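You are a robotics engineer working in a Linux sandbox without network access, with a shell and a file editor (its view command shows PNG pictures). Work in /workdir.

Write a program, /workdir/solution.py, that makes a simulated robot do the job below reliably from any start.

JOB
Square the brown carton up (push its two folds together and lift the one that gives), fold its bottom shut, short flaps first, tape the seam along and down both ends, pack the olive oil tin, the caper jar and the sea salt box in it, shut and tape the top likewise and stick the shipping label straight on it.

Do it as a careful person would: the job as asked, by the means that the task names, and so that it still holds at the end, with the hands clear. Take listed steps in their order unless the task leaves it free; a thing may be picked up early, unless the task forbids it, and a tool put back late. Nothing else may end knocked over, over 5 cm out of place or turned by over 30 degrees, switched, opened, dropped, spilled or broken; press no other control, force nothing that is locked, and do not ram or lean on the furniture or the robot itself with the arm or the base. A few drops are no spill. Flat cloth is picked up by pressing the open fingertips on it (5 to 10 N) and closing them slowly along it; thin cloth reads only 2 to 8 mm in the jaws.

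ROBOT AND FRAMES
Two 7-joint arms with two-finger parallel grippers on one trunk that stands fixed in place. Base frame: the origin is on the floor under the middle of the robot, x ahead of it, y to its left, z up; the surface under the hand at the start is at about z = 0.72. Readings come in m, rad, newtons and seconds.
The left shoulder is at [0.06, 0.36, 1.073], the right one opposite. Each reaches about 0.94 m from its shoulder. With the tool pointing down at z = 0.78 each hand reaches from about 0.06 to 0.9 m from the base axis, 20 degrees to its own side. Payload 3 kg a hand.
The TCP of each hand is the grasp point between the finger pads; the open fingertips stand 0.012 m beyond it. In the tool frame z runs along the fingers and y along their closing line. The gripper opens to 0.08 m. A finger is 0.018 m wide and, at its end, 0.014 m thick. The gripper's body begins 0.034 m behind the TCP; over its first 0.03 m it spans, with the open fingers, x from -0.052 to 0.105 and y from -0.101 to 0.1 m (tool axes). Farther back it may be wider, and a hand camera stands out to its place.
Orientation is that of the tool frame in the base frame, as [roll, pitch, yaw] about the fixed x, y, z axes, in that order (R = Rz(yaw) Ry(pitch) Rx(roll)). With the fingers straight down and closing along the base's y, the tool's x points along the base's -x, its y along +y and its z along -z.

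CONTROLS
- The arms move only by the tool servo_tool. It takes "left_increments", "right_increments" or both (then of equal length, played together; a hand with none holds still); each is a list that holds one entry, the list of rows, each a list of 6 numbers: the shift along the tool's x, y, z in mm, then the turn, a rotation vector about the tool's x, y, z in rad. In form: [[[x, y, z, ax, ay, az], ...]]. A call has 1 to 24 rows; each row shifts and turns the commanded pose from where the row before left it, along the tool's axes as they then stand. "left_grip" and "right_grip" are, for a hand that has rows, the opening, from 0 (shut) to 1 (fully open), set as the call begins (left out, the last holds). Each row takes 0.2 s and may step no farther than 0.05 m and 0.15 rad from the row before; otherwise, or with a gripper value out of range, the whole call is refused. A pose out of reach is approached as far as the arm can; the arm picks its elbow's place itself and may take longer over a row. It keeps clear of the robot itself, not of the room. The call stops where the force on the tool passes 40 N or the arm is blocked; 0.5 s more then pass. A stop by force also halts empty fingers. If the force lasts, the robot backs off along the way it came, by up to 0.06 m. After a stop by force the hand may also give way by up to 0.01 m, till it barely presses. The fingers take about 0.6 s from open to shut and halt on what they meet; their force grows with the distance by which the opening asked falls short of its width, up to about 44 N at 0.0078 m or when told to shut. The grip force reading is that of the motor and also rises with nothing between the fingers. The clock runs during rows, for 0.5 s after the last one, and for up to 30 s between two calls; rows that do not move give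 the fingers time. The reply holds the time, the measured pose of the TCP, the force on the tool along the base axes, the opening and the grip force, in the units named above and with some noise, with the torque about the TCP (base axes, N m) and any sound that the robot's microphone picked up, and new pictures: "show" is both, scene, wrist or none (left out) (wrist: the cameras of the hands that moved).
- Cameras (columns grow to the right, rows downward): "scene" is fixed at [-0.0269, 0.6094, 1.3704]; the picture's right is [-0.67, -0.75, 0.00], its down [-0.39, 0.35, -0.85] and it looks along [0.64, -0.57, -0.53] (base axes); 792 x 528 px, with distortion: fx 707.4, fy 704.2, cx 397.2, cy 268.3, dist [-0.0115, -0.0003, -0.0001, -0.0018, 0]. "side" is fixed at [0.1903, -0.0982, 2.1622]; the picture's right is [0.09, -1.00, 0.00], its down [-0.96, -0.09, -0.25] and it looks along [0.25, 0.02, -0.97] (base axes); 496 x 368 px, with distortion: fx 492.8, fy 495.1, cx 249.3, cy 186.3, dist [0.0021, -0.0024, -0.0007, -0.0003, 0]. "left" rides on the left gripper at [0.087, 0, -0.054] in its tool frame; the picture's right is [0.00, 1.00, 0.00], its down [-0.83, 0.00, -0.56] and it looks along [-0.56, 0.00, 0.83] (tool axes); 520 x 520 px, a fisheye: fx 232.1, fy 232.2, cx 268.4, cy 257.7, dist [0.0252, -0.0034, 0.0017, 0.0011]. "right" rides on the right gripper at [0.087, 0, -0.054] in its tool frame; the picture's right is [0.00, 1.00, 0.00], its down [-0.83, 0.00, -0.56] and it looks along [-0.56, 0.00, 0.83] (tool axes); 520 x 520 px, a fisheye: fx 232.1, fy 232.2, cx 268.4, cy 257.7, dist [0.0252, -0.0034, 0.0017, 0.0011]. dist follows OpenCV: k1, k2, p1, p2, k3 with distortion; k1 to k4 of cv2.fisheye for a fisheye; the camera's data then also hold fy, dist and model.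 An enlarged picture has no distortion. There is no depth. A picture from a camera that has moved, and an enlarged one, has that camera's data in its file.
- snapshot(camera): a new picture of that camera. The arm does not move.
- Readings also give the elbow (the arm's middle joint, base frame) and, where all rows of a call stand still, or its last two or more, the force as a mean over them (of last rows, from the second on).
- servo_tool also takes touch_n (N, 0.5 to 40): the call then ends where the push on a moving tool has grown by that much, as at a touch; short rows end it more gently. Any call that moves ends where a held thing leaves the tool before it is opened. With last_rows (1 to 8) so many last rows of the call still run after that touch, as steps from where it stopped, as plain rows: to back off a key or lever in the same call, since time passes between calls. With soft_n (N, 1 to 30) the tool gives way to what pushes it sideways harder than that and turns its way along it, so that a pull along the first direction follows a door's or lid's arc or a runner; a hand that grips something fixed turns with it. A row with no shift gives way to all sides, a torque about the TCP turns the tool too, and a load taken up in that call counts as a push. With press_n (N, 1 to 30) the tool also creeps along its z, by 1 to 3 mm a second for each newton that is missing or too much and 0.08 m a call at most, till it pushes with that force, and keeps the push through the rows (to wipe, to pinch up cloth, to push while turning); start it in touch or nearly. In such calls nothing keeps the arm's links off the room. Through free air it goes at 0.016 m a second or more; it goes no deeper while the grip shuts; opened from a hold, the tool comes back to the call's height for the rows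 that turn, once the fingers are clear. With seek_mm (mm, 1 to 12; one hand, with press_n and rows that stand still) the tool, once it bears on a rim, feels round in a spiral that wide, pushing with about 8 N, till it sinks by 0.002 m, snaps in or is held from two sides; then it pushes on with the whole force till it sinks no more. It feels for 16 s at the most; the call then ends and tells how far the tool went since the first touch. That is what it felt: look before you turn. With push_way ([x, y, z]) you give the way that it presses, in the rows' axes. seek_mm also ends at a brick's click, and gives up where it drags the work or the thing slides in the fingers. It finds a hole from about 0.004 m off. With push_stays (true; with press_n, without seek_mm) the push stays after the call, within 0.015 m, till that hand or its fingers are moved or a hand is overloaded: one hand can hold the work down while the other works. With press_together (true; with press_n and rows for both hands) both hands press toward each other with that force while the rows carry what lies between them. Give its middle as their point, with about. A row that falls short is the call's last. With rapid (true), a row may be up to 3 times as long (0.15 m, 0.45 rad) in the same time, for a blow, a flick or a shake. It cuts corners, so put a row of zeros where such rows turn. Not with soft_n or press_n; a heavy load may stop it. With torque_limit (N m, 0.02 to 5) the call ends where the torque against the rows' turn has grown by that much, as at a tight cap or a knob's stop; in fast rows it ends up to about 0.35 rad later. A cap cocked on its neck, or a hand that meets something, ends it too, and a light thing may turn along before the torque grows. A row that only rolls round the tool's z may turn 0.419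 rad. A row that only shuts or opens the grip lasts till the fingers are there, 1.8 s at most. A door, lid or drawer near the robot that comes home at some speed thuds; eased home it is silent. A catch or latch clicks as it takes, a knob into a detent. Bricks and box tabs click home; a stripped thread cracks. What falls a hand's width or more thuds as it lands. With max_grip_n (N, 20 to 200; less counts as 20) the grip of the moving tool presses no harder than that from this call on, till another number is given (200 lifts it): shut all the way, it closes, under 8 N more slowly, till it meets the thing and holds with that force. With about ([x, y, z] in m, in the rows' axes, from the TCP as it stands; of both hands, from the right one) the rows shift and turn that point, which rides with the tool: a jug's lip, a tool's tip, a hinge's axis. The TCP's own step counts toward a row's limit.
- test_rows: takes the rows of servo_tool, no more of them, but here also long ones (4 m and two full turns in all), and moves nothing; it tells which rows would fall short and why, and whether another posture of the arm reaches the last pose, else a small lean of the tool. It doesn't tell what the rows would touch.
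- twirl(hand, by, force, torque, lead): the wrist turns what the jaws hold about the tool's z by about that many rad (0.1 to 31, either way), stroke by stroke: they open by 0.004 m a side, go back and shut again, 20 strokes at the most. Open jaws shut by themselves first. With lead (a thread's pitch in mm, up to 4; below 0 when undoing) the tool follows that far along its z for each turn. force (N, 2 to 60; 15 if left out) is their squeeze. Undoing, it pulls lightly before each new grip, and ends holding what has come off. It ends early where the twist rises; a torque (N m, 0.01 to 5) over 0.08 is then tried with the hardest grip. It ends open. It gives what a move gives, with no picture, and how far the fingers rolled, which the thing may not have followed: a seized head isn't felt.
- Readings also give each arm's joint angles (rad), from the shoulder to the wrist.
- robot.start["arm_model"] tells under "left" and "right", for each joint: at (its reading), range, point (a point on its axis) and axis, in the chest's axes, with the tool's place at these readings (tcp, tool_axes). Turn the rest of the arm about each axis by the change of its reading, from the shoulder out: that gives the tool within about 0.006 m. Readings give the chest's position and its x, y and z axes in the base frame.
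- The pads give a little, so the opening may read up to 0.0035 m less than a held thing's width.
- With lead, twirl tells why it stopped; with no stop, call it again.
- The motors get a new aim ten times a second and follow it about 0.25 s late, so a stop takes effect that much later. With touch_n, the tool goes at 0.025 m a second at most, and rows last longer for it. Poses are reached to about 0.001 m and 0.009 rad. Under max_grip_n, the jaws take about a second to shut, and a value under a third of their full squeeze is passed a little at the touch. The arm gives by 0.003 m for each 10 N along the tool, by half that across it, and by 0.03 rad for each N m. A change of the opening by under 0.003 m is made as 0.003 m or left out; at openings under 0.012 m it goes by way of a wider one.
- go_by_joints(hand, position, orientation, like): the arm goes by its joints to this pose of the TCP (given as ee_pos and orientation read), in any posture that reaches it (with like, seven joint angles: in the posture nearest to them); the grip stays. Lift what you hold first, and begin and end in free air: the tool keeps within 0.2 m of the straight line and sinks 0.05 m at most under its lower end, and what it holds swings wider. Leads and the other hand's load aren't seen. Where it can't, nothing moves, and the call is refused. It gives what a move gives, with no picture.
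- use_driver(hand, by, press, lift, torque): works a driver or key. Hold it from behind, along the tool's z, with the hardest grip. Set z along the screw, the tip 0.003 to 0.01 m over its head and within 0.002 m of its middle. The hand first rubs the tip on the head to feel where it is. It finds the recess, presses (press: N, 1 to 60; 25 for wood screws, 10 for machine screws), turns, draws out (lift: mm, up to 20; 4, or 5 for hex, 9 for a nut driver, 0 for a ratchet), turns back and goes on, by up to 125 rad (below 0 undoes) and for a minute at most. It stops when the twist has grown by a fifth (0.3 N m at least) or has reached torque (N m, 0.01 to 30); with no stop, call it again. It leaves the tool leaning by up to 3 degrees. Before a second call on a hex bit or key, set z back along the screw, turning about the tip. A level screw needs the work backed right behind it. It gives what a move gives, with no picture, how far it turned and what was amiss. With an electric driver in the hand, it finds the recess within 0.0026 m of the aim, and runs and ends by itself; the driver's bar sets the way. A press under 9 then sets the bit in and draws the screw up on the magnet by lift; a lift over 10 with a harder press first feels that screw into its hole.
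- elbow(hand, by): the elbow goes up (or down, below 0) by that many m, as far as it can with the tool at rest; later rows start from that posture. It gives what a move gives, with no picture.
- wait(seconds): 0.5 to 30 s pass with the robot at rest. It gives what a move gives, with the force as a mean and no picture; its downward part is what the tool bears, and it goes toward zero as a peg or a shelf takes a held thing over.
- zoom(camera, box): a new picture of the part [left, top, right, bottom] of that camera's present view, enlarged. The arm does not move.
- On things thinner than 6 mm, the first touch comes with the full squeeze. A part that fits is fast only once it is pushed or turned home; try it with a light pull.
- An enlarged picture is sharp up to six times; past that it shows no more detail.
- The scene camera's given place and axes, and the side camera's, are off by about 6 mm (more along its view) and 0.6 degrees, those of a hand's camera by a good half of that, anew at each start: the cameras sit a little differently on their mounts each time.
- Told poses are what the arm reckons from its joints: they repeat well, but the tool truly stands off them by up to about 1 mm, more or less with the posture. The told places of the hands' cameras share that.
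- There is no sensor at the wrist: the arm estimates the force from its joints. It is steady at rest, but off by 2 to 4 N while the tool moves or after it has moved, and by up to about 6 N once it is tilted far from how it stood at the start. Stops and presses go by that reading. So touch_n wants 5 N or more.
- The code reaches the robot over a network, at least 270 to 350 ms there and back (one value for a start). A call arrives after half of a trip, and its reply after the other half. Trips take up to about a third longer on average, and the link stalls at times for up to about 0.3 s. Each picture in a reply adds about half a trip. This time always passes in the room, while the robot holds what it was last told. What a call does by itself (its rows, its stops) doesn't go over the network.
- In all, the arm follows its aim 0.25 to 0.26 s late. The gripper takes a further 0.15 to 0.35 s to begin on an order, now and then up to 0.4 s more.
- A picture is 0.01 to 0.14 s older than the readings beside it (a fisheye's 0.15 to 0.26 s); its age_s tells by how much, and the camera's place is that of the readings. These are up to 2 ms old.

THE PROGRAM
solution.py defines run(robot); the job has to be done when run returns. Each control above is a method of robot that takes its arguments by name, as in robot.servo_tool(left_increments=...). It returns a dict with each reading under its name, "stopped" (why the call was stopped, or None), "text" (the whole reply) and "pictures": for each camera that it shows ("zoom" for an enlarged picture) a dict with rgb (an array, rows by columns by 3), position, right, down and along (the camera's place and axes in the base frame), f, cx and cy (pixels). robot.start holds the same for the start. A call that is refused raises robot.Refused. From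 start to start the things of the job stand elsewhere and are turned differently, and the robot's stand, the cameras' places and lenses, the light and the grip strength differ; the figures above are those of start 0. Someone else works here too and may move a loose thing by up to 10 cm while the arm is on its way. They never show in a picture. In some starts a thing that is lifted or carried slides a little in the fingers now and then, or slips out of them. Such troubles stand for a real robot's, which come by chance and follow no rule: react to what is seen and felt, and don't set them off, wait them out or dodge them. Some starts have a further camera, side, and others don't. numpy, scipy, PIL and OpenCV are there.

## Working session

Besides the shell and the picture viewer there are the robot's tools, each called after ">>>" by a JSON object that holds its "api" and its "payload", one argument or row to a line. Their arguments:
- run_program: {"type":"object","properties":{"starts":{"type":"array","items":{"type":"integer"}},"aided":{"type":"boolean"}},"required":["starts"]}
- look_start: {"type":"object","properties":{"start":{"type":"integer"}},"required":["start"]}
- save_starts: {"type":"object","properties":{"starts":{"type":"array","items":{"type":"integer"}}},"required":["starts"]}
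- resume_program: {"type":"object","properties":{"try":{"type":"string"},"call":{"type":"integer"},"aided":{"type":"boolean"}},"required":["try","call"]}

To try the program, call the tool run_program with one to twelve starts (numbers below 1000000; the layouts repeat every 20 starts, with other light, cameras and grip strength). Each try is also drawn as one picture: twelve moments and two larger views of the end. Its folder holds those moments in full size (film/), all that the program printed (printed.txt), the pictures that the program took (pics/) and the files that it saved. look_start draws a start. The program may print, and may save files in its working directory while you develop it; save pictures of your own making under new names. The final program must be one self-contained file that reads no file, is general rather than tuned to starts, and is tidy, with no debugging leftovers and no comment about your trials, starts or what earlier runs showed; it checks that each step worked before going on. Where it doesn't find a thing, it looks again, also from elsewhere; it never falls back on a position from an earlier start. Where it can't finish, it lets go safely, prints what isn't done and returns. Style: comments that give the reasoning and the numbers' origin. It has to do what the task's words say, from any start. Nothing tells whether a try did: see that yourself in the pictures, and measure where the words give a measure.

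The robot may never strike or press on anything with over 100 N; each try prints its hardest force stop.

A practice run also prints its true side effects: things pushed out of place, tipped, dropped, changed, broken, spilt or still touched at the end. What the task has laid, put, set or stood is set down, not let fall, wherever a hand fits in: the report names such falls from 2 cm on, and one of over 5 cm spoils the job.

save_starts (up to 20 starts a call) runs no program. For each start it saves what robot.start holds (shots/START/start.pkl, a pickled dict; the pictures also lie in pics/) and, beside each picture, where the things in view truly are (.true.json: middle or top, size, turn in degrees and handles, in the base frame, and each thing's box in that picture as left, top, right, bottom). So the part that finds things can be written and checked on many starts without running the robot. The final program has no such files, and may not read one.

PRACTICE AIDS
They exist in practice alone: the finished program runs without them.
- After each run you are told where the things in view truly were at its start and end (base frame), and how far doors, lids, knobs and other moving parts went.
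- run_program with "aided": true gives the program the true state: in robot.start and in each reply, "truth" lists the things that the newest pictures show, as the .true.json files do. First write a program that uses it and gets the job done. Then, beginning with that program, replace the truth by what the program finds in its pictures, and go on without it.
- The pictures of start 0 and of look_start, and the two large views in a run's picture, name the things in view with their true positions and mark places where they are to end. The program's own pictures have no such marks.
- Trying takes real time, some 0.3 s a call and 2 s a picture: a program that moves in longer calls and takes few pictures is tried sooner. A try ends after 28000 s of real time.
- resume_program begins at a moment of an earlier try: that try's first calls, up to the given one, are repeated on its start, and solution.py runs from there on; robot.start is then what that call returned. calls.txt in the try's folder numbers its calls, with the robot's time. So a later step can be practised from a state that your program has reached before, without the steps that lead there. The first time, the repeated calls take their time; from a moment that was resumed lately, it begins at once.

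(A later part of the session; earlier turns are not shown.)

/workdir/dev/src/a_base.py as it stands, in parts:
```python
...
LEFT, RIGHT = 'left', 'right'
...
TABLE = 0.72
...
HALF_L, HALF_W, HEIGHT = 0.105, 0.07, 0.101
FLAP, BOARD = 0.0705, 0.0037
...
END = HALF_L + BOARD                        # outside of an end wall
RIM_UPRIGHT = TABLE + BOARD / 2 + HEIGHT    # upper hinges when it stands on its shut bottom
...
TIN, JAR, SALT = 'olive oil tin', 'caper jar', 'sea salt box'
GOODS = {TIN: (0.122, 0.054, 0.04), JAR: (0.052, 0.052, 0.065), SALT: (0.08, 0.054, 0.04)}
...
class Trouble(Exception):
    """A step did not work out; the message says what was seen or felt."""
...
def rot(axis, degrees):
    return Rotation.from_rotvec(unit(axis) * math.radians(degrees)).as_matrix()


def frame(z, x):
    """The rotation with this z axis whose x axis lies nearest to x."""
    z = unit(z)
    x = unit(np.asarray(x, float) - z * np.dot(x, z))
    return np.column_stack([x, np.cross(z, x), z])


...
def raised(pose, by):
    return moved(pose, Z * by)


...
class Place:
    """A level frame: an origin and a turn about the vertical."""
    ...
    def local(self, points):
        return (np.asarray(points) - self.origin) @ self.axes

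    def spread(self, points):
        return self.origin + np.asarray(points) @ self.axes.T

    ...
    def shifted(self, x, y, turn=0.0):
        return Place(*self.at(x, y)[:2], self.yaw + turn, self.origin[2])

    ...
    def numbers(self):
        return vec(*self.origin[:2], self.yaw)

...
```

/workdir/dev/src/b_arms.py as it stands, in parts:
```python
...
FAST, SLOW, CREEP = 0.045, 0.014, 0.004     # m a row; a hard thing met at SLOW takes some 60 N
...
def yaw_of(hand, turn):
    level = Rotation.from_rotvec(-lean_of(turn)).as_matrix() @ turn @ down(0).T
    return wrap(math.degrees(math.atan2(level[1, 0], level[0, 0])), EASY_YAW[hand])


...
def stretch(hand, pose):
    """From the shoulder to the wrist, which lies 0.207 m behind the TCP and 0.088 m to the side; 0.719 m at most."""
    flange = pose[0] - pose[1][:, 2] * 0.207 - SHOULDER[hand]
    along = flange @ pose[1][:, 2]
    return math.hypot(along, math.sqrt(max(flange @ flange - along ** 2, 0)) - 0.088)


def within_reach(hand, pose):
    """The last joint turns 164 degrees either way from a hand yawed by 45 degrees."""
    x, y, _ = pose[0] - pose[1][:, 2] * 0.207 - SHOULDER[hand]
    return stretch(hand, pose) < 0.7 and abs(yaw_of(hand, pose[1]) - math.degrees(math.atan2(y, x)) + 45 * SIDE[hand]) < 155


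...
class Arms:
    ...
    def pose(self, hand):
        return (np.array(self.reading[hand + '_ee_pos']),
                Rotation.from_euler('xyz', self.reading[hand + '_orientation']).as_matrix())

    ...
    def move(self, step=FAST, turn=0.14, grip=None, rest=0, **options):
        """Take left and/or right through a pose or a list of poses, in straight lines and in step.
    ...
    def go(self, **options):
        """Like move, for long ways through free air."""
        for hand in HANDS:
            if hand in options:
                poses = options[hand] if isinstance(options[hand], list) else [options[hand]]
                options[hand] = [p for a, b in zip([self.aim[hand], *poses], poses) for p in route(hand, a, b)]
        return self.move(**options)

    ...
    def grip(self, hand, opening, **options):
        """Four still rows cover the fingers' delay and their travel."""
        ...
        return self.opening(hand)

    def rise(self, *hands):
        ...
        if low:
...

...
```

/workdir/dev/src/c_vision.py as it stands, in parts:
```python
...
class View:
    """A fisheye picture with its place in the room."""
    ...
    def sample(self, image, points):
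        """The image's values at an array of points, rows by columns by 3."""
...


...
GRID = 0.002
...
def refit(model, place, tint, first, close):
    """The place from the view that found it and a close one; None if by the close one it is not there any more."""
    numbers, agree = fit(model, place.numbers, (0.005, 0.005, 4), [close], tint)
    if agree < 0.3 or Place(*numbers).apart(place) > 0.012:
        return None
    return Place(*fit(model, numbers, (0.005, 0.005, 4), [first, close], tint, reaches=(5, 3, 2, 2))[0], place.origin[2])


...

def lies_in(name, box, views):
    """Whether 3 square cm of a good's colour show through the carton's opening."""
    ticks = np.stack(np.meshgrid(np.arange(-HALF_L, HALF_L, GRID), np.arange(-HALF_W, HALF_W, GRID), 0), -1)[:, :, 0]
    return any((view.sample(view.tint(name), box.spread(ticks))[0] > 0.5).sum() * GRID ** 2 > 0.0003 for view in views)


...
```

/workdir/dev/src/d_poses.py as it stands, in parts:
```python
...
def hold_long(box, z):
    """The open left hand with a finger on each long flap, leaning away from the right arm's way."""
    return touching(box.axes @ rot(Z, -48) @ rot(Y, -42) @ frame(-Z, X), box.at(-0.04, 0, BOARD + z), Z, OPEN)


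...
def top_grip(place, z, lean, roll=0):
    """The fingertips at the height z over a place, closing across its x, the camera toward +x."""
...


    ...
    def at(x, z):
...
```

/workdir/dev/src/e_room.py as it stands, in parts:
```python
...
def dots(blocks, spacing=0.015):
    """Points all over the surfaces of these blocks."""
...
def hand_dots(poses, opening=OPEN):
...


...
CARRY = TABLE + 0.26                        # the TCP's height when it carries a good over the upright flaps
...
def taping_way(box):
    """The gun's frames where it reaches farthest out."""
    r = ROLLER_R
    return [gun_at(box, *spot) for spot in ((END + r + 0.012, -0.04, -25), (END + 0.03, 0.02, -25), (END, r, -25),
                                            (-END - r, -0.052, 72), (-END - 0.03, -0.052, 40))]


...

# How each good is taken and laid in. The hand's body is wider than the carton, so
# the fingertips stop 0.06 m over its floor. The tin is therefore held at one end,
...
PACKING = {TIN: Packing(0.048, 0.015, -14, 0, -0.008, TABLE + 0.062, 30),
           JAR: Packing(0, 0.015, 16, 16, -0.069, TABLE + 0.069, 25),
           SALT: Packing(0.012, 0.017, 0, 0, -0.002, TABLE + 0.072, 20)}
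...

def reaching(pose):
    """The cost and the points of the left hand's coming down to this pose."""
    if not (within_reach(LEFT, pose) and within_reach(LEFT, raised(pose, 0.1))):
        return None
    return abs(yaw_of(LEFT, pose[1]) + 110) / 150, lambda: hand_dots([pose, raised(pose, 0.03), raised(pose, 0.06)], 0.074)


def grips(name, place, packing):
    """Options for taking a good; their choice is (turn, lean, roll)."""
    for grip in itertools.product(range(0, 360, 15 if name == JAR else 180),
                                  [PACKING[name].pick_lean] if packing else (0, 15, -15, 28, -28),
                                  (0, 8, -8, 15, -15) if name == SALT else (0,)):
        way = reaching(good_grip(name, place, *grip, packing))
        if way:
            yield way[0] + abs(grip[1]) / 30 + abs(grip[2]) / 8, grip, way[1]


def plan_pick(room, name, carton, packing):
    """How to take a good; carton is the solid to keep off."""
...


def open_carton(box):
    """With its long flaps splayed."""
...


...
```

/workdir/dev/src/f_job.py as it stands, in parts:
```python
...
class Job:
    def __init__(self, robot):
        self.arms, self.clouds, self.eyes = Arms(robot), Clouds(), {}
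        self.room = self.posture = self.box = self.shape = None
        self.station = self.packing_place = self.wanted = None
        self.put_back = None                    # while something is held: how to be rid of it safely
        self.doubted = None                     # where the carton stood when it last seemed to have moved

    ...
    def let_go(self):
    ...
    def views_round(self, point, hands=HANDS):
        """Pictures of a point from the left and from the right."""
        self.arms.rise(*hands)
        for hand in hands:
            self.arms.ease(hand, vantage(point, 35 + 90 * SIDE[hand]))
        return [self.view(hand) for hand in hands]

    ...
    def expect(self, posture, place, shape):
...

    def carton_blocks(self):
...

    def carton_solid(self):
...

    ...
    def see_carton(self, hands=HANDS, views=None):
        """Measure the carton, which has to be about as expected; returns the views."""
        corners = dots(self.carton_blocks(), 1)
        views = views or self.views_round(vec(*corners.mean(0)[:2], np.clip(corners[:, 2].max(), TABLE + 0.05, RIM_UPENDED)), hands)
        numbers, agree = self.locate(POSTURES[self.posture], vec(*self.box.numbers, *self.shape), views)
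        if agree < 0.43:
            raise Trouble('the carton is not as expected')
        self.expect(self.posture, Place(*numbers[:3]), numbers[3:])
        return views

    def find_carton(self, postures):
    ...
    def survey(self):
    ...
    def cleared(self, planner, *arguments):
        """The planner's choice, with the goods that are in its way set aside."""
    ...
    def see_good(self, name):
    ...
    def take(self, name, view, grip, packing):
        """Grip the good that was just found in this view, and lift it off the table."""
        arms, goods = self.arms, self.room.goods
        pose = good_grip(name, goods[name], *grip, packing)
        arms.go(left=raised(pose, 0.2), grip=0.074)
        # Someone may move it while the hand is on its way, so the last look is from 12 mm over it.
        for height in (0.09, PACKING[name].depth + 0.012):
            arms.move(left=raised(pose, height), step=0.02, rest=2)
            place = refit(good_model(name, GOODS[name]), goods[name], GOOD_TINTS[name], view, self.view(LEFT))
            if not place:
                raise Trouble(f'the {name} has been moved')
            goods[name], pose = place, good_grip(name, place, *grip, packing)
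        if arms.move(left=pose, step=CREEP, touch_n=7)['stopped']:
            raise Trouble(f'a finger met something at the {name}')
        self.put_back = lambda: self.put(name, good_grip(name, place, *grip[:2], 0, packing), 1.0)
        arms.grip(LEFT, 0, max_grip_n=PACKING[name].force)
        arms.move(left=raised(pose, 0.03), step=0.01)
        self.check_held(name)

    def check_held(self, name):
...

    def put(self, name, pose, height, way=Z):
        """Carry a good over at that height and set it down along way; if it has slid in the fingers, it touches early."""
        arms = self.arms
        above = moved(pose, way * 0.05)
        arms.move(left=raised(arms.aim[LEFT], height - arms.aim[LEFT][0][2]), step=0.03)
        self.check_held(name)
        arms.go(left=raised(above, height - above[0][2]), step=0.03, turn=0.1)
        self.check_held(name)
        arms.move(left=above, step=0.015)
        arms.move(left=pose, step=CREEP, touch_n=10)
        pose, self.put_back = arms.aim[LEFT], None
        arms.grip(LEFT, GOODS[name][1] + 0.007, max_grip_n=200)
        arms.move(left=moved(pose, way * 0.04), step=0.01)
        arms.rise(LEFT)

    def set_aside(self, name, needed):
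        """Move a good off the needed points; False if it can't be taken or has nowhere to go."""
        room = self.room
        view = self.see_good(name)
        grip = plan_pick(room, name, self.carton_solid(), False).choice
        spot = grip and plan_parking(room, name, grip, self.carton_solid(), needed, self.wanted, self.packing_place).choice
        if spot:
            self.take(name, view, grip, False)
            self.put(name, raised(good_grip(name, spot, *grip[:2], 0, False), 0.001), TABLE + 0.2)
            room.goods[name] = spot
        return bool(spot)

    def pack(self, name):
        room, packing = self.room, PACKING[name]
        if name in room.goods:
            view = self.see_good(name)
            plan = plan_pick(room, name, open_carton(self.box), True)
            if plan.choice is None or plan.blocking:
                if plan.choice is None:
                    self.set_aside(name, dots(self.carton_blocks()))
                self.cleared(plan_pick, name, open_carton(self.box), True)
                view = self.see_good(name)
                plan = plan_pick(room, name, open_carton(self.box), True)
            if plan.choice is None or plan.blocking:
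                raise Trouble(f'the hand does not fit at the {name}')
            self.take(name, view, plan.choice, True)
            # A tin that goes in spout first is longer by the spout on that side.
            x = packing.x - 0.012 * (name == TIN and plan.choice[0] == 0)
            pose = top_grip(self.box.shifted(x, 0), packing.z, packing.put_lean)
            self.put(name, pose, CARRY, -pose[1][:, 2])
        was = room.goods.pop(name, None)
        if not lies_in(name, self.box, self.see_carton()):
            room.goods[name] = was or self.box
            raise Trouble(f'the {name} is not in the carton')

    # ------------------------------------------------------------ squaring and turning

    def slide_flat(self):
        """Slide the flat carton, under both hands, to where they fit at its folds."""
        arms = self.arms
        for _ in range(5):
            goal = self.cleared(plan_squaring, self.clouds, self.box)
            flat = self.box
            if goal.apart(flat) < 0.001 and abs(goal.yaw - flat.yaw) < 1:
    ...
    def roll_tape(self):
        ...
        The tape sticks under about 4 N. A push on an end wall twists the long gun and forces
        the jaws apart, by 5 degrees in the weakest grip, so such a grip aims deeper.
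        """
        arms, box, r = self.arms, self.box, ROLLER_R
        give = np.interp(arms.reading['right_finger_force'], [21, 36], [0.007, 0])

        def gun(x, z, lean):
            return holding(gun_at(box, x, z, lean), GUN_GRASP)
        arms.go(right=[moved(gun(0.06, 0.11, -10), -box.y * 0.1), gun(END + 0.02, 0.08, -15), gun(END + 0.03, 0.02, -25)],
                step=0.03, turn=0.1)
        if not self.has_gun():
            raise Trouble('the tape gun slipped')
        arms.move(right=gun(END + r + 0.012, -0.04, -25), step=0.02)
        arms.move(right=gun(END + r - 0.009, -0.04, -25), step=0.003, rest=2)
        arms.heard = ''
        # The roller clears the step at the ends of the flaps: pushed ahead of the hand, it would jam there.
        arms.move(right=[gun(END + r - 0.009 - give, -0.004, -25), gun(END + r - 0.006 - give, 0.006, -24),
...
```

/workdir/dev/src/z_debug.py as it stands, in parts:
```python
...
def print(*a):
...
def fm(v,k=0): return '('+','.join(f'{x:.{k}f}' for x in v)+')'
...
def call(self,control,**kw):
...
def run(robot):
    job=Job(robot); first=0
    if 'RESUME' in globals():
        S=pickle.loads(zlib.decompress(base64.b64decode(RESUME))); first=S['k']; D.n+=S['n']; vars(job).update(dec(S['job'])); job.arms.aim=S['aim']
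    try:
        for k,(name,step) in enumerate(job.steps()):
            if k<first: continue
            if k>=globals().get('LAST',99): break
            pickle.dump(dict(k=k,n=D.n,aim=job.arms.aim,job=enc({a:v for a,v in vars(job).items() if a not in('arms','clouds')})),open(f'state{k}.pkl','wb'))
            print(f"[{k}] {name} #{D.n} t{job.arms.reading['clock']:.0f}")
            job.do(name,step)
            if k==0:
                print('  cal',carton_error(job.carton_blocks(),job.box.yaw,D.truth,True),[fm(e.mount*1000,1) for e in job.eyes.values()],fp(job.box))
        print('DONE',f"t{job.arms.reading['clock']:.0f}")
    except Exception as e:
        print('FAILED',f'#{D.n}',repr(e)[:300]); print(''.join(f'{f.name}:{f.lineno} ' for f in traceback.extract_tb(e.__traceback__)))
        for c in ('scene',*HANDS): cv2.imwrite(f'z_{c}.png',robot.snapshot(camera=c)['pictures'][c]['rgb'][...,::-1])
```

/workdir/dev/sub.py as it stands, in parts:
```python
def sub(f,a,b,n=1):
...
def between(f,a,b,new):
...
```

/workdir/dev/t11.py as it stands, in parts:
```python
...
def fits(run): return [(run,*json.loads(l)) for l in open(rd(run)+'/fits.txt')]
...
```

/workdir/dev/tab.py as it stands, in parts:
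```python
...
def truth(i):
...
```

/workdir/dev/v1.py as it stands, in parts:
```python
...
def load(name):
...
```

```bash
cd /workdir/dev; cp -r src src_bak4; cat > x_tin.py <<'E'
def tin_state(job,tag):
    out=[]
    for cam in ('scene',):
        T=[t for t in job.arms.call('snapshot',camera=cam).get('truth',[]) or [] if t['name']==TIN]
        if T:
            p,R=job.arms.pose(LEFT); r=job.arms.reading
            print('  tin',tag,'in tool',fm(R.T@(T[0]['centre']-p)*1000,1),'tilt',T[0]['tilt'],'ff%.0f o%.1f'%(r['left_finger_force'],r['left_opening']*1000),'F',fm(r['left_contact_force'],1),'M',fm(R.T@r['left_moment'],2)); return
    print('  tin',tag,'unseen')
def run(robot):
    job=Job(robot); job.survey(); arms=job.arms; room=job.room
    for behind,depth,lean,force in ((0.03,0.015,-19,200),(0.036,0.015,-17,30),(0.048,0.015,-14,200),(0.048,0.015,-14,30)):
        PACKING[TIN]=PACKING[TIN]._replace(behind=behind,depth=depth,pick_lean=lean,force=force)
        print('CONFIG',behind,depth,lean,force)
        try:
            view=job.see_good(TIN); plan=plan_pick(room,TIN,job.carton_solid(),True)
            if not plan.choice or plan.blocking: continue
            job.take(TIN,view,plan.choice,True); tin_state(job,'lifted'); start=arms.aim[LEFT]
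            arms.move(left=raised(start,0.98-start[0][2]),step=0.03); tin_state(job,'up'); high=arms.aim[LEFT]
            arms.go(left=top_grip(Place(0.45,-0.15,42),0.968,0),step=0.03,turn=0.1); tin_state(job,'carried')
            arms.move(left=raised(arms.aim[LEFT],-0.1),step=0.015); tin_state(job,'lowered')
            arms.move(left=raised(arms.aim[LEFT],0.1),step=0.03)
            arms.go(left=high,step=0.03,turn=0.1); tin_state(job,'back')
            job.put_back()
        except Trouble as t: print('T',t); job.let_go()
E
./B x_tin.py
```

```text
(no output)
```

>>> {"api": "run_program", "payload": {
  "starts": [4,3,2],
  "aided": true
}}

```text
start 4: the program ran to its end; ended at 259 s after 130 calls; force stops 0; side effects: none; picture: runs/075_start4/film.png
truly, at the start (base frame, m): brown carton middle [0.552, -0.034, 0.722], turned -95.0 degrees; olive oil tin middle [0.421, 0.143, 0.74], turned -178.0 degrees; brown carton inside top [0.508, -0.03, 0.793], turned -95.0 degrees; caper jar middle [0.358, 0.236, 0.753], turned 135.0 degrees; sea salt box middle [0.583, 0.157, 0.74], turned -43.0 degrees; shipping label middle [0.704, 0.076, 0.795], turned -69.0 degrees; green lid middle [0.463, 0.365, 0.732], turned -90.0 degrees; blue lid middle [0.548, 0.365, 0.732], turned -90.0 degrees; black lid middle [0.378, 0.365, 0.732], turned -90.0 degrees; yellow stopper middle [0.633, 0.365, 0.733], turned -90.0 degrees; oregano pot middle [0.463, 0.44, 0.743], turned -90.0 degrees; salt pot middle [0.548, 0.44, 0.743], turned -90.0 degrees; brown carton back top flap middle [0.626, -0.181, 0.731], turned to 0.0 degrees (shut 90.0, open 0.0); oil cruet middle [0.633, 0.44, 0.767], turned -90.0 degrees; brown carton back wall middle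 [0.54, -0.173, 0.731], turned to 178.0 degrees (shut 90.0, open 0.0); pepper pot middle [0.378, 0.44, 0.743], turned -90.0 degrees
truly, at the end (base frame, m): brown carton middle [0.552, -0.034, 0.722], turned -95.0 degrees; olive oil tin middle [0.421, 0.15, 0.74], turned 180.0 degrees; brown carton inside top [0.508, -0.03, 0.793], turned -95.0 degrees; caper jar middle [0.358, 0.236, 0.753], turned 135.0 degrees; sea salt box middle [0.583, 0.157, 0.74], turned -43.0 degrees; shipping label middle [0.704, 0.076, 0.795], turned -69.0 degrees; brown carton left bottom flap middle [0.473, 0.009, 0.728], turned to 0.0 degrees (shut 90.0, open 0.0); brown carton left wall middle [0.556, 0.001, 0.728], turned to 2.0 degrees (shut 90.0, open 0.0); brown carton front bottom flap middle [0.466, -0.026, 0.722], turned to 0.0 degrees (shut 90.0, open 0.0); green lid middle [0.463, 0.365, 0.732], turned -90.0 degrees; label feeder middle [0.728, 0.086, 0.757], turned -69.0 degrees; brown carton left top flap middle [0.638, -0.006, 0.728], turned to 0.0 degrees (shut 90.0, open 0.0); blue lid middle [0.548, 0.365, 0.732], turned -90.0 degrees; black lid middle [0.378, 0.365, 0.732], turned -90.0 degrees; yellow stopper middle [0.633, 0.365, 0.733], turned -90.0 degrees
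truly, parts that move: brown carton back top flap turns from 90 (shut) to 0 (open) degrees: 0 at the start, 0 to 0 on the way, 0 at the end; brown carton back wall turns from 90 (shut) to 0 (open) degrees: 178 at the start, 178 to 178 on the way, 178 at the end; brown carton left bottom flap turns from 90 (shut) to 0 (open) degrees: 0 at the start, 0 to 0 on the way, 0 at the end; brown carton front bottom flap turns from 90 (shut) to 0 (open) degrees: 0 at the start, 0 to 0 on the way, 0 at the end; brown carton left wall turns from 90 (shut) to 0 (open) degrees: 2 at the start, 2 to 2 on the way, 2 at the end; brown carton back bottom flap turns from 90 (shut) to 0 (open) degrees: 0 at the start, 0 to 0 on the way, 0 at the end; brown carton left top flap turns from 90 (shut) to 0 (open) degrees: 0 at the start, 0 to 0 on the way, 0 at the end; brown carton front top flap turns from 90 (shut) to 0 (open) degrees: 0 at the start, 0 to 0 on the way, 0 at the end

start 3: the program ran to its end; ended at 251 s after 130 calls; force stops 0; side effects: none; picture: runs/075_start3/film.png
truly, at the start (base frame, m): brown carton middle [0.481, -0.206, 0.722], turned -63.0 degrees; olive oil tin middle [0.469, 0.108, 0.74], turned 25.0 degrees; brown carton inside top [0.442, -0.226, 0.793], turned -63.0 degrees; caper jar middle [0.479, -0.016, 0.753], turned 133.0 degrees; sea salt box middle [0.794, 0.011, 0.74], turned -42.0 degrees; shipping label middle [0.729, -0.117, 0.795], turned -98.0 degrees; brown carton back bottom flap middle [0.468, -0.37, 0.731], turned to 0.0 degrees (shut 90.0, open 0.0); brown carton back wall middle [0.545, -0.33, 0.731], turned to 178.0 degrees (shut 90.0, open 0.0); brown carton front bottom flap middle [0.405, -0.245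, 0.722], turned to 0.0 degrees (shut 90.0, open 0.0); brown carton left bottom flap middle [0.392, -0.212, 0.728], turned to 0.0 degrees (shut 90.0, open 0.0); brown carton left wall middle [0.465, -0.174, 0.728], turned to 2.0 degrees (shut 90.0, open 0.0); brown carton back top flap middle [0.622, -0.291, 0.731], turned to 0.0 degrees (shut 90.0, open 0.0); yellow stopper middle [0.683, 0.215, 0.733], turned -90.0 degrees; oil cruet middle [0.683, 0.29, 0.767], turned -90.0 degrees; brown carton front top flap middle [0.558, -0.166, 0.722], turned to 0.0 degrees (shut 90.0, open 0.0); blue lid middle [0.598, 0.215, 0.732], turned -90.0 degrees
truly, at the end (base frame, m): brown carton middle [0.481, -0.206, 0.722], turned -63.0 degrees; olive oil tin middle [0.465, 0.117, 0.74], turned 26.0 degrees; brown carton inside top [0.442, -0.226, 0.793], turned -63.0 degrees; caper jar middle [0.479, -0.016, 0.753], turned 133.0 degrees; sea salt box middle [0.794, 0.011, 0.74], turned -42.0 degrees; shipping label middle [0.729, -0.117, 0.795], turned -98.0 degrees; black lid middle [0.428, 0.215, 0.732], turned -90.0 degrees; green lid middle [0.513, 0.215, 0.732], turned -90.0 degrees; pepper pot middle [0.428, 0.29, 0.743], turned -90.0 degrees; red tape gun middle [0.603, -0.51, 0.749], turned 12.0 degrees; oregano pot middle [0.513, 0.29, 0.743], turned -90.0 degrees; blue lid middle [0.598, 0.215, 0.732], turned -90.0 degrees
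truly, parts that move: brown carton back bottom flap turns from 90 (shut) to 0 (open) degrees: 0 at the start, 0 to 0 on the way, 0 at the end; brown carton back wall turns from 90 (shut) to 0 (open) degrees: 178 at the start, 178 to 178 on the way, 178 at the end; brown carton front bottom flap turns from 90 (shut) to 0 (open) degrees: 0 at the start, 0 to 0 on the way, 0 at the end; brown carton left bottom flap turns from 90 (shut) to 0 (open) degrees: 0 at the start, 0 to 0 on the way, 0 at the end; brown carton left wall turns from 90 (shut) to 0 (open) degrees: 2 at the start, 2 to 2 on the way, 2 at the end; brown carton back top flap turns from 90 (shut) to 0 (open) degrees: 0 at the start, 0 to 0 on the way, 0 at the end; brown carton front top flap turns from 90 (shut) to 0 (open) degrees: 0 at the start, 0 to 0 on the way, 0 at the end; brown carton left top flap turns from 90 (shut) to 0 (open) degrees: 0 at the start, 0 to 0 on the way, 0 at the end

start 2: the program ran to its end; ended at 239 s after 122 calls; force stops 0; side effects: none; picture: runs/075_start2/film.png
truly, at the start (base frame, m): brown carton middle [0.532, -0.028, 0.722], turned -72.0 degrees; olive oil tin middle [0.485, 0.247, 0.74], turned 9.0 degrees; brown carton inside top [0.49, -0.042, 0.793], turned -72.0 degrees; caper jar middle [0.587, 0.157, 0.753], turned -26.0 degrees; sea salt box middle [0.831, 0.198, 0.74], turned 160.0 degrees; shipping label middle [0.747, 0.074, 0.795], turned -87.0 degrees; brown carton back wall middle [0.575, -0.161, 0.731], turned to 178.0 degrees (shut 90.0, open 0.0); brown carton back top flap middle [0.657, -0.135, 0.731], turned to 0.0 degrees (shut 90.0, open 0.0); brown carton right wall middle [0.586, -0.195, 0.724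], turned to 2.0 degrees (shut 90.0, open 0.0); brown carton right top flap middle [0.664, -0.17, 0.724], turned to -0.0 degrees (shut 90.0, open 0.0); brown carton back bottom flap middle [0.493, -0.188, 0.731], turned to 0.0 degrees (shut 90.0, open 0.0); brown carton right bottom flap middle [0.507, -0.22, 0.724], turned to -0.0 degrees (shut 90.0, open 0.0); brown carton front top flap middle [0.614, -0.002, 0.722], turned to 0.0 degrees (shut 90.0, open 0.0); brown carton left wall middle [0.521, 0.005, 0.728], turned to 2.0 degrees (shut 90.0, open 0.0); brown carton left top flap middle [0.6, 0.031, 0.728], turned to 0.0 degrees (shut 90.0, open 0.0); brown carton front bottom flap middle [0.45, -0.054, 0.722], turned to 0.0 degrees (shut 90.0, open 0.0)
truly, at the end (base frame, m): brown carton middle [0.532, -0.028, 0.722], turned -72.0 degrees; olive oil tin middle [0.485, 0.254, 0.74], turned 10.0 degrees; brown carton inside top [0.49, -0.042, 0.793], turned -72.0 degrees; caper jar middle [0.587, 0.157, 0.753], turned -26.0 degrees; sea salt box middle [0.831, 0.198, 0.74], turned 160.0 degrees; shipping label middle [0.747, 0.074, 0.795], turned -87.0 degrees; black lid middle [0.478, 0.365, 0.732], turned -90.0 degrees; green lid middle [0.563, 0.365, 0.732], turned -90.0 degrees; pepper pot middle [0.478, 0.44, 0.743], turned -90.0 degrees; oregano pot middle [0.563, 0.44, 0.743], turned -90.0 degrees; blue lid middle [0.648, 0.365, 0.732], turned -90.0 degrees
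truly, parts that move: brown carton back wall turns from 90 (shut) to 0 (open) degrees: 178 at the start, 178 to 178 on the way, 178 at the end; brown carton back top flap turns from 90 (shut) to 0 (open) degrees: 0 at the start, 0 to 0 on the way, 0 at the end; brown carton right wall turns from 90 (shut) to 0 (open) degrees: 2 at the start, 2 to 2 on the way, 2 at the end; brown carton right top flap turns from 90 (shut) to 0 (open) degrees: -0 at the start, -0 to -0 on the way, -0 at the end; brown carton back bottom flap turns from 90 (shut) to 0 (open) degrees: 0 at the start, 0 to 0 on the way, 0 at the end; brown carton right bottom flap turns from 90 (shut) to 0 (open) degrees: -0 at the start, -0 to -0 on the way, -0 at the end; brown carton front top flap turns from 90 (shut) to 0 (open) degrees: 0 at the start, 0 to 0 on the way, 0 at the end; brown carton left wall turns from 90 (shut) to 0 (open) degrees: 2 at the start, 2 to 2 on the way, 2 at the end
```

```bash
cd /workdir; for s in 4 3 2; do echo == $s; grep -E 'CONFIG|  tin |^T |#|refit' runs/075_start$s/log.txt | grep -v ' see \|moved' | cut -c1-120 | grep -v "tin up\|tin lowered"; done
```

```text
== 4
CONFIG 0.03 0.015 -19 200
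  refit v016l (424,145,181.3) e(2.4,-1.8,-0.7) a0.48 d1.2
  refit v018l (426,146,181.3) e(0.4,-2.6,-0.7) a0.54 d2.1
  tin lifted in tool (31.2,-2.0,28.0) tilt 1 ff20 o54.0 F (-1.3,0.8,-4.3) M (-0.10,-0.21,-0.00)
  tin carried in tool (29.1,-0.0,29.2) tilt 21 ff21 o54.0 F (0.8,0.5,-4.3) M (0.10,-0.01,0.36)
  tin back in tool (31.3,-1.3,28.7) tilt 2 ff20 o54.0 F (-1.0,0.6,-3.4) M (-0.00,-0.29,0.05)
CONFIG 0.036 0.015 -17 30
  refit v046l (424,147,181.0) e(2.7,-1.7,0.0) a0.57 d1.0
  refit v048l (426,147,181.0) e(0.8,-2.3,0.0) a0.53 d2.0
  tin lifted in tool (37.7,-1.2,30.3) tilt 2 ff21 o54.0 F (-1.0,0.1,-3.7) M (0.02,-0.11,0.11)
  tin carried in tool (35.9,-0.3,30.9) tilt 19 ff21 o54.0 F (1.1,0.0,-4.1) M (0.07,-0.22,0.19)
  tin back in tool (37.5,-1.5,30.8) tilt 2 ff20 o54.0 F (0.7,1.1,-2.8) M (-0.11,-0.20,0.08)
CONFIG 0.048 0.015 -14 200
  refit v076l (424,149,180.4) e(2.6,-1.6,-0.6) a0.48 d0.8
  refit v078l (427,149,180.6) e(-0.1,-2.1,-0.4) a0.56 d2.8
  tin lifted in tool (49.3,-1.5,32.2) tilt 4 ff20 o54.0 F (-1.1,-0.9,-4.6) M (-0.24,-0.46,0.07)
  tin carried in tool (46.7,-0.3,33.2) tilt 18 ff20 o54.0 F (0.5,0.5,-3.5) M (0.25,0.04,0.23)
  tin back in tool (48.3,-0.9,33.5) tilt 4 ff21 o54.0 F (-0.2,0.1,-3.1) M (-0.22,-0.34,-0.01)
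CONFIG 0.048 0.015 -14 30
  refit v106l (424,150,180.2) e(2.2,-2.4,-0.8) a0.48 d0.8
  refit v108l (427,151,180.3) e(-0.2,-3.0,-0.7) a0.53 d2.5
  tin lifted in tool (46.1,-1.4,34.3) tilt 6 ff20 o54.0 F (0.1,1.3,-3.0) M (-0.24,-0.04,0.24)
  tin carried in tool (44.9,0.2,34.5) tilt 21 ff21 o54.0 F (-0.8,1.4,-3.1) M (-0.33,-0.14,0.05)
  tin back in tool (45.6,-0.8,34.7) tilt 6 ff20 o54.0 F (-0.2,-0.6,-4.1) M (-0.06,-0.43,0.13)
== 3
CONFIG 0.03 0.015 -19 200
  refit v016l (462,108,24.5) e(-1.3,2.7,-0.5) a0.55 d1.6
  refit v018l (462,108,24.7) e(-0.8,3.1,-0.3) a0.59 d0.6
  tin lifted in tool (19.9,-0.5,26.3) tilt 1 ff22 o53.8 F (0.5,-1.2,-5.8) M (-0.03,0.08,0.08)
  tin carried in tool (21.2,-0.2,25.6) tilt 20 ff22 o53.8 F (0.8,-0.5,-3.2) M (0.21,-0.12,0.01)
  tin back in tool (19.5,0.3,26.1) tilt 1 ff23 o53.8 F (-0.1,-1.0,-3.6) M (-0.00,-0.16,0.13)
CONFIG 0.036 0.015 -17 30
  refit v048l (460,111,25.2) e(-1.2,2.7,0.2) a0.55 d2.3
  refit v050l (460,111,25.2) e(-0.5,3.1,0.2) a0.56 d0.8
  tin lifted in tool (26.4,0.2,25.8) tilt 2 ff22 o54.1 F (1.3,-0.8,-4.6) M (-0.09,0.08,0.10)
  tin carried in tool (27.6,-0.0,26.6) tilt 19 ff22 o54.1 F (1.0,-0.5,-3.5) M (0.12,-0.10,0.00)
  tin back in tool (27.2,-0.1,26.3) tilt 3 ff22 o54.1 F (0.6,-0.8,-3.9) M (0.01,-0.09,0.03)
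CONFIG 0.048 0.015 -14 200
  refit v080l (461,114,25.5) e(1.1,0.1,0.5) a0.59 d3.1
  refit v082l (460,114,25.6) e(0.6,0.5,0.6) a0.56 d0.7
  tin lifted in tool (51.1,0.7,30.0) tilt 1 ff23 o53.8 F (-0.7,-1.3,-4.0) M (0.31,-0.04,-0.06)
  tin carried in tool (50.1,1.2,29.7) tilt 15 ff23 o53.8 F (0.7,1.1,-2.4) M (0.03,-0.17,-0.06)
  tin back in tool (50.4,0.1,29.8) tilt 1 ff23 o53.8 F (0.6,0.2,-3.9) M (0.20,-0.17,-0.07)
CONFIG 0.048 0.015 -14 30
  refit v108l (461,115,25.7) e(1.3,0.1,-0.3) a0.60 d2.7
  refit v110l (460,115,25.8) e(0.5,0.6,-0.2) a0.56 d0.9
  tin lifted in tool (49.8,0.4,29.4) tilt 1 ff23 o53.8 F (0.0,0.3,-3.1) M (0.20,-0.12,-0.02)
  tin carried in tool (50.4,0.1,29.6) tilt 15 ff23 o53.8 F (-0.4,0.5,-2.7) M (0.03,-0.24,-0.05)
  tin back in tool (49.7,-0.0,29.1) tilt 1 ff23 o53.8 F (0.4,-0.6,-2.6) M (0.24,-0.19,-0.11)
== 2
CONFIG 0.03 0.015 -19 200
  refit v016l (483,249,9.6) e(4.0,2.4,0.6) a0.61 d5.0
  refit v018l (483,249,9.6) e(3.7,2.7,0.6) a0.56 d0.4
  tin lifted in tool (29.4,0.4,28.2) tilt 0 ff38 o54.2 F (0.4,2.9,-5.3) M (-0.20,-0.08,-0.04)
  tin carried in tool (29.9,-0.5,27.8) tilt 19 ff38 o53.9 F (-0.5,1.7,-3.3) M (-0.07,-0.04,0.00)
  tin back in tool (30.4,0.9,27.8) tilt 1 ff37 o53.9 F (0.4,1.7,-5.6) M (-0.11,-0.01,-0.02)
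CONFIG 0.036 0.015 -17 30
  refit v044l (484,252,9.9) e(4.0,2.4,-0.1) a0.62 d5.4
  refit v046l (483,252,10.0) e(3.1,2.7,0.0) a0.56 d0.9
  tin lifted in tool (35.8,0.2,27.2) tilt 0 ff30 o53.9 F (-1.8,-0.2,-6.1) M (0.02,0.38,-0.14)
  tin carried in tool (35.0,-0.7,27.5) tilt 17 ff30 o53.9 F (-0.4,1.1,-2.6) M (-0.06,0.04,-0.04)
  tin back in tool (35.5,-0.6,27.0) tilt 0 ff30 o53.9 F (-0.3,1.8,-5.4) M (-0.11,0.01,0.07)
CONFIG 0.048 0.015 -14 200
  refit v072l (484,253,10.1) e(3.6,2.2,0.1) a0.62 d5.5
  refit v074l (483,253,10.1) e(2.7,2.5,0.1) a0.57 d0.8
  tin lifted in tool (48.2,0.6,28.1) tilt 0 ff38 o53.9 F (-1.0,1.2,-4.5) M (-0.19,0.06,0.10)
  tin carried in tool (48.1,0.1,28.0) tilt 14 ff38 o53.9 F (-0.3,2.5,-2.4) M (-0.32,-0.18,0.06)
  tin back in tool (48.9,0.4,28.4) tilt 0 ff38 o53.9 F (0.8,-0.3,-5.1) M (0.00,-0.00,-0.05)
CONFIG 0.048 0.015 -14 30
  refit v100l (484,253,9.9) e(4.5,1.7,-0.1) a0.66 d5.1
  refit v102l (483,254,10.0) e(3.5,2.0,-0.0) a0.57 d0.8
  tin lifted in tool (48.0,1.1,27.7) tilt 0 ff30 o54.2 F (-0.8,-0.3,-5.4) M (-0.06,0.14,0.05)
  tin carried in tool (47.7,0.1,29.1) tilt 15 ff31 o53.9 F (-2.1,0.2,-3.6) M (-0.27,0.03,-0.02)
  tin back in tool (47.0,0.4,29.3) tilt 1 ff30 o53.9 F (-0.8,0.5,-3.6) M (0.02,0.14,-0.06)
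```

```bash
cd /workdir/dev; cat > e1.py <<'E'
from sub import *
between('e','# How each good is taken and laid in.','def reaching(pose):','''# How each good is taken and laid in. The hand's body is wider than the carton, so the
# fingertips stop 0.06 m over its floor, and the camera keeps them in its near half.
# The tin is held off its middle, no farther than a 21 N grip bears, picked with a
# lean and laid in without, so that its far end touches down first. The jar comes
# down along the near wall, past the tin, with the hand leaning away from the short
# flap. The salt box lies on the tin. way: x, height and lean of the fingertips.
Packing = collections.namedtuple('Packing', 'behind depth lean force way')
PACKING = {TIN: Packing(0.036, 0.015, -15, 36, ((-0.018, 0.12, 0), (-0.018, 0.082, 0), (-0.005, 0.068, 0), (-0.005, 0.062, 0))),
           JAR: Packing(0, 0.015, 16, 25, ((-0.053, 0.16, 26), (-0.069, 0.13, 26), (-0.073, 0.09, 22), (-0.072, 0.069, 16))),
           SALT: Packing(0.012, 0.017, 0, 20, ((-0.005, 0.125, 0), (-0.005, 0.072, 0)))}


def good_grip(name, place, turn, lean, roll, packing):
    """The hand at a good, its camera turned so far from the good's x; at the middle unless it is for packing.

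    A roll lifts one end of the hand's body over a neighbour; the good tips with the jaws as they shut.
    A tin whose spout will point at the jar has to lie 6 mm farther from it.
    """
    behind = PACKING[name].behind + 0.006 * (name == TIN and turn == 180) if packing else 0
    return top_grip(place.shifted(0, 0, turn).shifted(-behind, 0), TABLE + GOODS[name][2] - PACKING[name].depth, lean, roll)


''')
between('e','def reaching(pose):','def grips(name','''def reaching(pose):
    """The cost and the points of the left hand's coming down to this pose; its elbow folds no more at a stretch of 0.2 m."""
    fold = min(stretch(LEFT, raised(pose, up)) for up in (0, 0.05, 0.1, 0.15, 0.2))
    if fold < 0.205 or not (within_reach(LEFT, pose) and within_reach(LEFT, raised(pose, 0.1))):
        return None
    return (abs(yaw_of(LEFT, pose[1]) + 110) / 150 + max(0.24 - fold, 0) / 0.02,
            lambda: hand_dots([pose, raised(pose, 0.03), raised(pose, 0.06)], 0.074))


''')
sub('e','PACKING[name].pick_lean','PACKING[name].lean')
sub('e',"(END + 0.03, 0.02, -25), (END, r, -25)","(END + r + 0.012, 0.02, -18), (END, r, -25)")
sub('f',"gun(END + 0.02, 0.08, -15), gun(END + 0.03, 0.02, -25)]","gun(END + 0.01, 0.07, -12), gun(END + r + 0.012, 0.02, -18)]")
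sub('d',"rot(Z, -48) @ rot(Y, -42) @ frame(-Z, X), box.at(-0.04, 0, BOARD + z)","rot(Z, -58) @ rot(Y, -40) @ frame(-Z, X), box.at(-0.043, 0, BOARD + z)")
sub('c',"if agree < 0.3 or Place","if agree < 0.2 or Place")
sub('f','''        """Pictures of a point from the left and from the right."""
        self.arms.rise(*hands)
        for hand in hands:
''','''        """Pictures of a point from the left and from the right; the hand that is over it makes way first."""
        self.arms.rise(*hands)
        for hand in sorted(hands, key=lambda hand: math.dist(self.arms.aim[hand][0][:2], point[:2])):
''')
sub('f',"self.put_back = lambda: self.put(name, good_grip(name, place, *grip[:2], 0, packing), 1.0)",
        "self.put_back = lambda: self.put_on_table(name, good_grip(name, place, *grip[:2], 0, packing), CARRY)")
between('f','    def put(self, name, pose, height','    def set_aside(','''    def put(self, name, way, height, early):
        """Carry a good over at that height and set it down along way.

        If it has slid in the fingers it touches before the way's end, but by no more than early.
        """
        arms = self.arms
        arms.move(left=raised(arms.aim[LEFT], height - arms.aim[LEFT][0][2]), step=0.03)
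        self.check_held(name)
        arms.go(left=raised(way[0], height - way[0][0][2]), step=0.03, turn=0.1)
        self.check_held(name)
        arms.move(left=way[0], step=0.015, touch_n=12)
        arms.move(left=way[1:], step=CREEP, turn=0.03, touch_n=10)
        self.check_held(name)
        if arms.pose(LEFT)[0][2] > way[-1][0][2] + early:
            arms.move(left=way[0], step=0.01)
            raise Trouble(f'the {name} met something on its way down')
        self.put_back = None
        arms.grip(LEFT, GOODS[name][1] + 0.007, max_grip_n=200)
        arms.move(left=way[0], step=0.01)
        arms.rise(LEFT)

    def put_on_table(self, name, pose, height, early=math.inf):
        self.put(name, [raised(pose, 0.05), raised(pose, 0.001)], height, early)

''')
sub('f',"self.put(name, raised(good_grip(name, spot, *grip[:2], 0, False), 0.001), TABLE + 0.2)","self.put_on_table(name, good_grip(name, spot, *grip[:2], 0, False), TABLE + 0.2, 0.016)")
between('f','    def pack(self, name):','    # ------------------------------------------------------------ squaring','''    def pack(self, name):
        room = self.room
        # On a second try it may be in the carton already.
        if not lies_in(name, self.box, self.last_views):
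            view = self.see_good(name)
            plan = plan_pick(room, name, open_carton(self.box), True)
            if plan.choice is None or plan.blocking:
                if plan.choice is None:
                    self.set_aside(name, dots(self.carton_blocks()))
                self.cleared(plan_pick, name, open_carton(self.box), True)
                view = self.see_good(name)
                plan = plan_pick(room, name, open_carton(self.box), True)
            if plan.choice is None or plan.blocking:
                raise Trouble(f'the hand does not fit at the {name}')
            self.take(name, view, plan.choice, True)
            self.put(name, [top_grip(self.box.shifted(x, 0), TABLE + z, lean) for x, z, lean in PACKING[name].way], CARRY, 0.014)
            if not lies_in(name, self.box, self.see_carton()):
                raise Trouble(f'the {name} is not in the carton')
        del room.goods[name]

''')
sub('f',"self.expect(self.posture, Place(*numbers[:3]), numbers[3:])\n        return views","self.expect(self.posture, Place(*numbers[:3]), numbers[3:])\n        self.last_views = views\n        return views")
sub('f',"self.room = self.posture = self.box = self.shape = None","self.room = self.posture = self.box = self.shape = self.last_views = None")
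between('c','def lies_in(','\n\n\n','''def lies_in(name, box, views):
    """Whether 3 square cm of a good's colour show through the carton's opening; a jar on its side shows its white label."""
    ticks = np.stack(np.meshgrid(np.arange(-HALF_L, HALF_L, GRID), np.arange(-HALF_W, HALF_W, GRID), 0), -1)[:, :, 0]
    tint = (JAR, 'white') if name == JAR else name
    return any((view.sample(view.tint(tint), box.spread(ticks))[0] > 0.5).sum() * GRID ** 2 > 0.0003 for view in views)''')
sub('z',"if a not in('arms','clouds')","if a not in('arms','clouds','last_views')")
E
python3 e1.py; cat sub.py; sed -n 1,40p v3.py; sed -n '/^class View/,/^class Outline/p' src/c_vision.py; sed -n 1,60p src/c_vision.py
```

```text
def sub(f,a,b,n=1):
    f='/workdir/dev/src/'+{'a':'a_base','b':'b_arms','c':'c_vision','d':'d_poses','e':'e_room','f':'f_job','z':'z_debug'}[f]+'.py'
    s=open(f).read(); assert a in s,(f,a); assert n==0 or s.count(a)==1,(s.count(a),a); open(f,'w').write(s.replace(a,b))
def between(f,a,b,new):
    f='/workdir/dev/src/'+{'a':'a_base','b':'b_arms','c':'c_vision','d':'d_poses','e':'e_room','f':'f_job','z':'z_debug'}[f]+'.py'
    s=open(f).read(); assert s.count(a)==1,(s.count(a),a); i=s.index(a); j=s.index(b,i) if b else len(s); open(f,'w').write(s[:i]+new+s[j:])
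import glob,json,time,sys,pickle
exec(''.join(open(f).read() for f in sorted(glob.glob('/workdir/dev/src/[a-f]_*.py'))))
np.set_printoptions(precision=2,suppress=True,linewidth=200)
def rd(p): return glob.glob(f'/workdir/runs/{p}*')[0]
def lv(run,name):
    n=rd(run)+'/'+name; p=json.load(open(n+'.json')); p['rgb']=cv2.imread(n+'.png')[...,::-1].copy()
    e=object.__new__(Eye); e.cast=np.float32(p['cast']); e.table_level=p['level']; e.mount=np.array(p['mount'])
    v=View(p,e); v.truth=p['truth']; return v
def draw(v,blocks,k=2):
    im=cv2.resize(v.picture['rgb'][...,::-1],None,fx=k,fy=k,interpolation=cv2.INTER_CUBIC)
    for u in v.project(Outline(blocks,v).points(blocks))[0]: cv2.circle(im,tuple(int(x) for x in (u+.5)*k),1,(0,255,0),-1)
    return im
class View:
    """A fisheye picture with its place in the room."""

    def __init__(self, picture, eye):
        self.picture, self.eye, self.tints = picture, eye, {}
        self.rgb = cv2.GaussianBlur(picture['rgb'].astype(np.float32), (0, 0), 0.6)
        smooth = cv2.GaussianBlur(self.rgb, (0, 0), 0.7) + 3
        a, b = np.moveaxis(np.log(smooth[..., ::2] / smooth[..., 1:2]) - eye.cast, -1, 0)
        self.hue, self.saturation = np.degrees(np.arctan2(b, a)), np.hypot(a, b)
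        self.level = smooth[..., 1] / eye.table_level
        self.settle()

    def settle(self):
        told = np.array([self.picture[key] for key in ('right', 'down', 'along')]).T
        self.position = self.picture['position'] + told @ self.eye.mount[:3]
        self.axes = told @ Rotation.from_rotvec(self.eye.mount[3:]).as_matrix()

    def tint(self, name):
        """From 0 to 1 for each pixel: how well it has this colour, or one of these."""
        if name not in self.tints:
            if isinstance(name, tuple):
                match = np.max([self.tint(one) for one in name], axis=0)
            elif name == 'white':
                match = ramp(-self.saturation, -0.13, 0.06) * ramp(self.level, 1.1, 0.2)
            else:
                hue, spread, least, most = TINTS[name]
                match = (ramp(-abs(wrap(self.hue - hue)), -spread, 8)
                         * ramp(self.saturation, least, 0.06) * ramp(-self.saturation, -most, 0.1))
            self.tints[name] = match.astype(np.float32)
        return self.tints[name]

    def project(self, points):
        """Pixels of these points, and whether each lies in the free part of the picture."""
        c = self.picture
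        x, y, z = np.moveaxis((points - self.position) @ self.axes, -1, 0)
        across = np.hypot(x, y) + 1e-12
        angle = np.arctan2(across, z)
        scale = angle * np.polyval([*c['dist'][::-1], 1], angle ** 2) / across
        u, v = c['f'] * x * scale + c['cx'], c['fy'] * y * scale + c['cy']
        # The image circle ends at 62 degrees; the hand's own fingers begin 15 degrees under the middle.
        return np.stack([u, v], -1).astype(np.float32), (angle < 1.05) & (y * scale < 0.26)

    def sample(self, image, points):
        """The image's values at an array of points, rows by columns by 3."""
        pixels, free = self.project(points)
        return cv2.remap(image, pixels[..., 0], pixels[..., 1], cv2.INTER_LINEAR), free


def first_hit(blocks, origin, rays):
    """How far each ray runs till it meets a block."""
    inverse = np.linalg.inv(blocks[:, 1:])
    start = np.einsum('bi,bij->bj', origin - blocks[:, 0], inverse)
    way = np.einsum('ri,bij->rbj', rays, inverse)
    way[abs(way) < 1e-9] = 1e-9
    a, b = -start / way, (1 - start) / way
    enter, leave = np.minimum(a, b).max(-1), np.maximum(a, b).min(-1)
    return np.where((enter < leave) & (enter > 0), enter, np.inf).min(1)


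class Outline:

# ---------------------------------------------------------------- pictures

# Colours as hue, its tolerance, and least and greatest saturation in the plane
# (log red/green, log blue/green), with white at the origin. Light and shade
# leave these alone, and the table's blue tells each camera's colour cast.
TABLE_CHROMA = (-0.18, 0.13)
TINTS = {'table': (144, 28, 0.13, 0.38), 'card': (-59, 16, 0.23, 0.66), 'tape': (-59, 16, 0.6, 9),
         'red': (-5, 16, 0.6, 9), 'brass': (-70, 22, 0.62, 9),
         TIN: (-120, 35, 0.18, 9), JAR: (39, 20, 0.4, 9), SALT: (140, 18, 0.45, 9)}
GOOD_TINTS = {TIN: TIN, JAR: JAR, SALT: (SALT, 'white')}


def ramp(value, middle, width):
    return np.clip(0.5 + (value - middle) / width, 0, 1)


class Eye:
    """What is learned about a hand camera: its colour cast and how it sits on its mount."""

    def __init__(self, rgb):
        seen = rgb[60:300, 100:420].reshape(-1, 3) + 3.0
        chroma = np.log(seen[:, ::2] / seen[:, 1:2])
        middle = vec(*TABLE_CHROMA)
        for radius in (0.2, 0.12, 0.08, 0.08):      # climb to the table's cluster
            near = np.linalg.norm(chroma - middle, axis=1) < radius
            if not near.any():
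                raise Trouble('the table is not in view')
            middle = np.median(chroma[near], axis=0)
        self.cast = (middle - TABLE_CHROMA).astype(np.float32)
        self.table_level = float(np.median(seen[near, 1]))
        self.mount = np.zeros(6)                    # shift and turn, in the camera's axes


class View:
    """A fisheye picture with its place in the room."""

    def __init__(self, picture, eye):
        self.picture, self.eye, self.tints = picture, eye, {}
        self.rgb = cv2.GaussianBlur(picture['rgb'].astype(np.float32), (0, 0), 0.6)
        smooth = cv2.GaussianBlur(self.rgb, (0, 0), 0.7) + 3
        a, b = np.moveaxis(np.log(smooth[..., ::2] / smooth[..., 1:2]) - eye.cast, -1, 0)
        self.hue, self.saturation = np.degrees(np.arctan2(b, a)), np.hypot(a, b)
        self.level = smooth[..., 1] / eye.table_level
        self.settle()

    def settle(self):
        told = np.array([self.picture[key] for key in ('right', 'down', 'along')]).T
        self.position = self.picture['position'] + told @ self.eye.mount[:3]
        self.axes = told @ Rotation.from_rotvec(self.eye.mount[3:]).as_matrix()

    def tint(self, name):
        """From 0 to 1 for each pixel: how well it has this colour, or one of these."""
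        if name not in self.tints:
            if isinstance(name, tuple):
                match = np.max([self.tint(one) for one in name], axis=0)
            elif name == 'white':
                match = ramp(-self.saturation, -0.13, 0.06) * ramp(self.level, 1.1, 0.2)
            else:
                hue, spread, least, most = TINTS[name]
```

```bash
cd /workdir/dev; python3 - <<'E'
from sub import *
sub('z',"job.arms.aim=S['aim']\n","job.arms.aim=S['aim']\n        if 9<=first<=11: job.see_carton()\n")
E
cat > t23.py <<'E'
exec(open('v3.py').read())
import os,collections
R=collections.defaultdict(list)
for d in sorted(glob.glob('/workdir/runs/07[04]_*')):
    run=os.path.basename(d); seen=set()
    for l in open(d+'/fits.txt'):
        post,guess,names,num,ag=json.loads(l)
        if post!='upright' or ag<0.7 or num[5]>-50 or tuple(names) in seen: continue
        seen.add(tuple(names)); box=Place(*num[:3],RIM_UPRIGHT); vs=[]
        for n in names:
            f=d+'/'+n; p=json.load(open(f+'.json')); p['rgb']=cv2.imread(f+'.png')[...,::-1].copy()
            e=object.__new__(Eye); e.cast=np.float32(p['cast']); e.table_level=p['level']; e.mount=np.array(p['mount']); v=View(p,e); v.truth=p['truth']; vs.append(v)
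        T={k:t for v in vs for k,t in v.truth.items()}
        ticks = np.stack(np.meshgrid(np.arange(-HALF_L, HALF_L, GRID), np.arange(-HALF_W, HALF_W, GRID), 0), -1)[:, :, 0]
        ins={n:(n in T and (abs(box.local(T[n]['centre'])[:2])<(0.1,0.07)).all()) for n in GOODS}
        for name in GOODS:
            if name==TIN and ins[JAR] or name==JAR and ins[SALT]: continue
            tint=(JAR,'white') if name==JAR else name
            R[name,bool(ins[name])].append((round(max((v.sample(v.tint(tint),box.spread(ticks))[0]>0.5).sum()*GRID**2*1e4 for v in vs),1),run[1:3]+run[9:]))
for k,v in R.items(): v.sort(); print(k,len(v),v[:6] if k[1] else v[-6:])
E
python3 t23.py | sed 's/np.float64//g'
```

```text
Traceback (most recent call last):
  File "/workdir/dev/t23.py", line 6, in <module>
    for l in open(d+'/fits.txt'):
             ~~~~^^^^^^^^^^^^^^^
FileNotFoundError: [Errno 2] No such file or directory: '/workdir/runs/070_start12/fits.txt'
```

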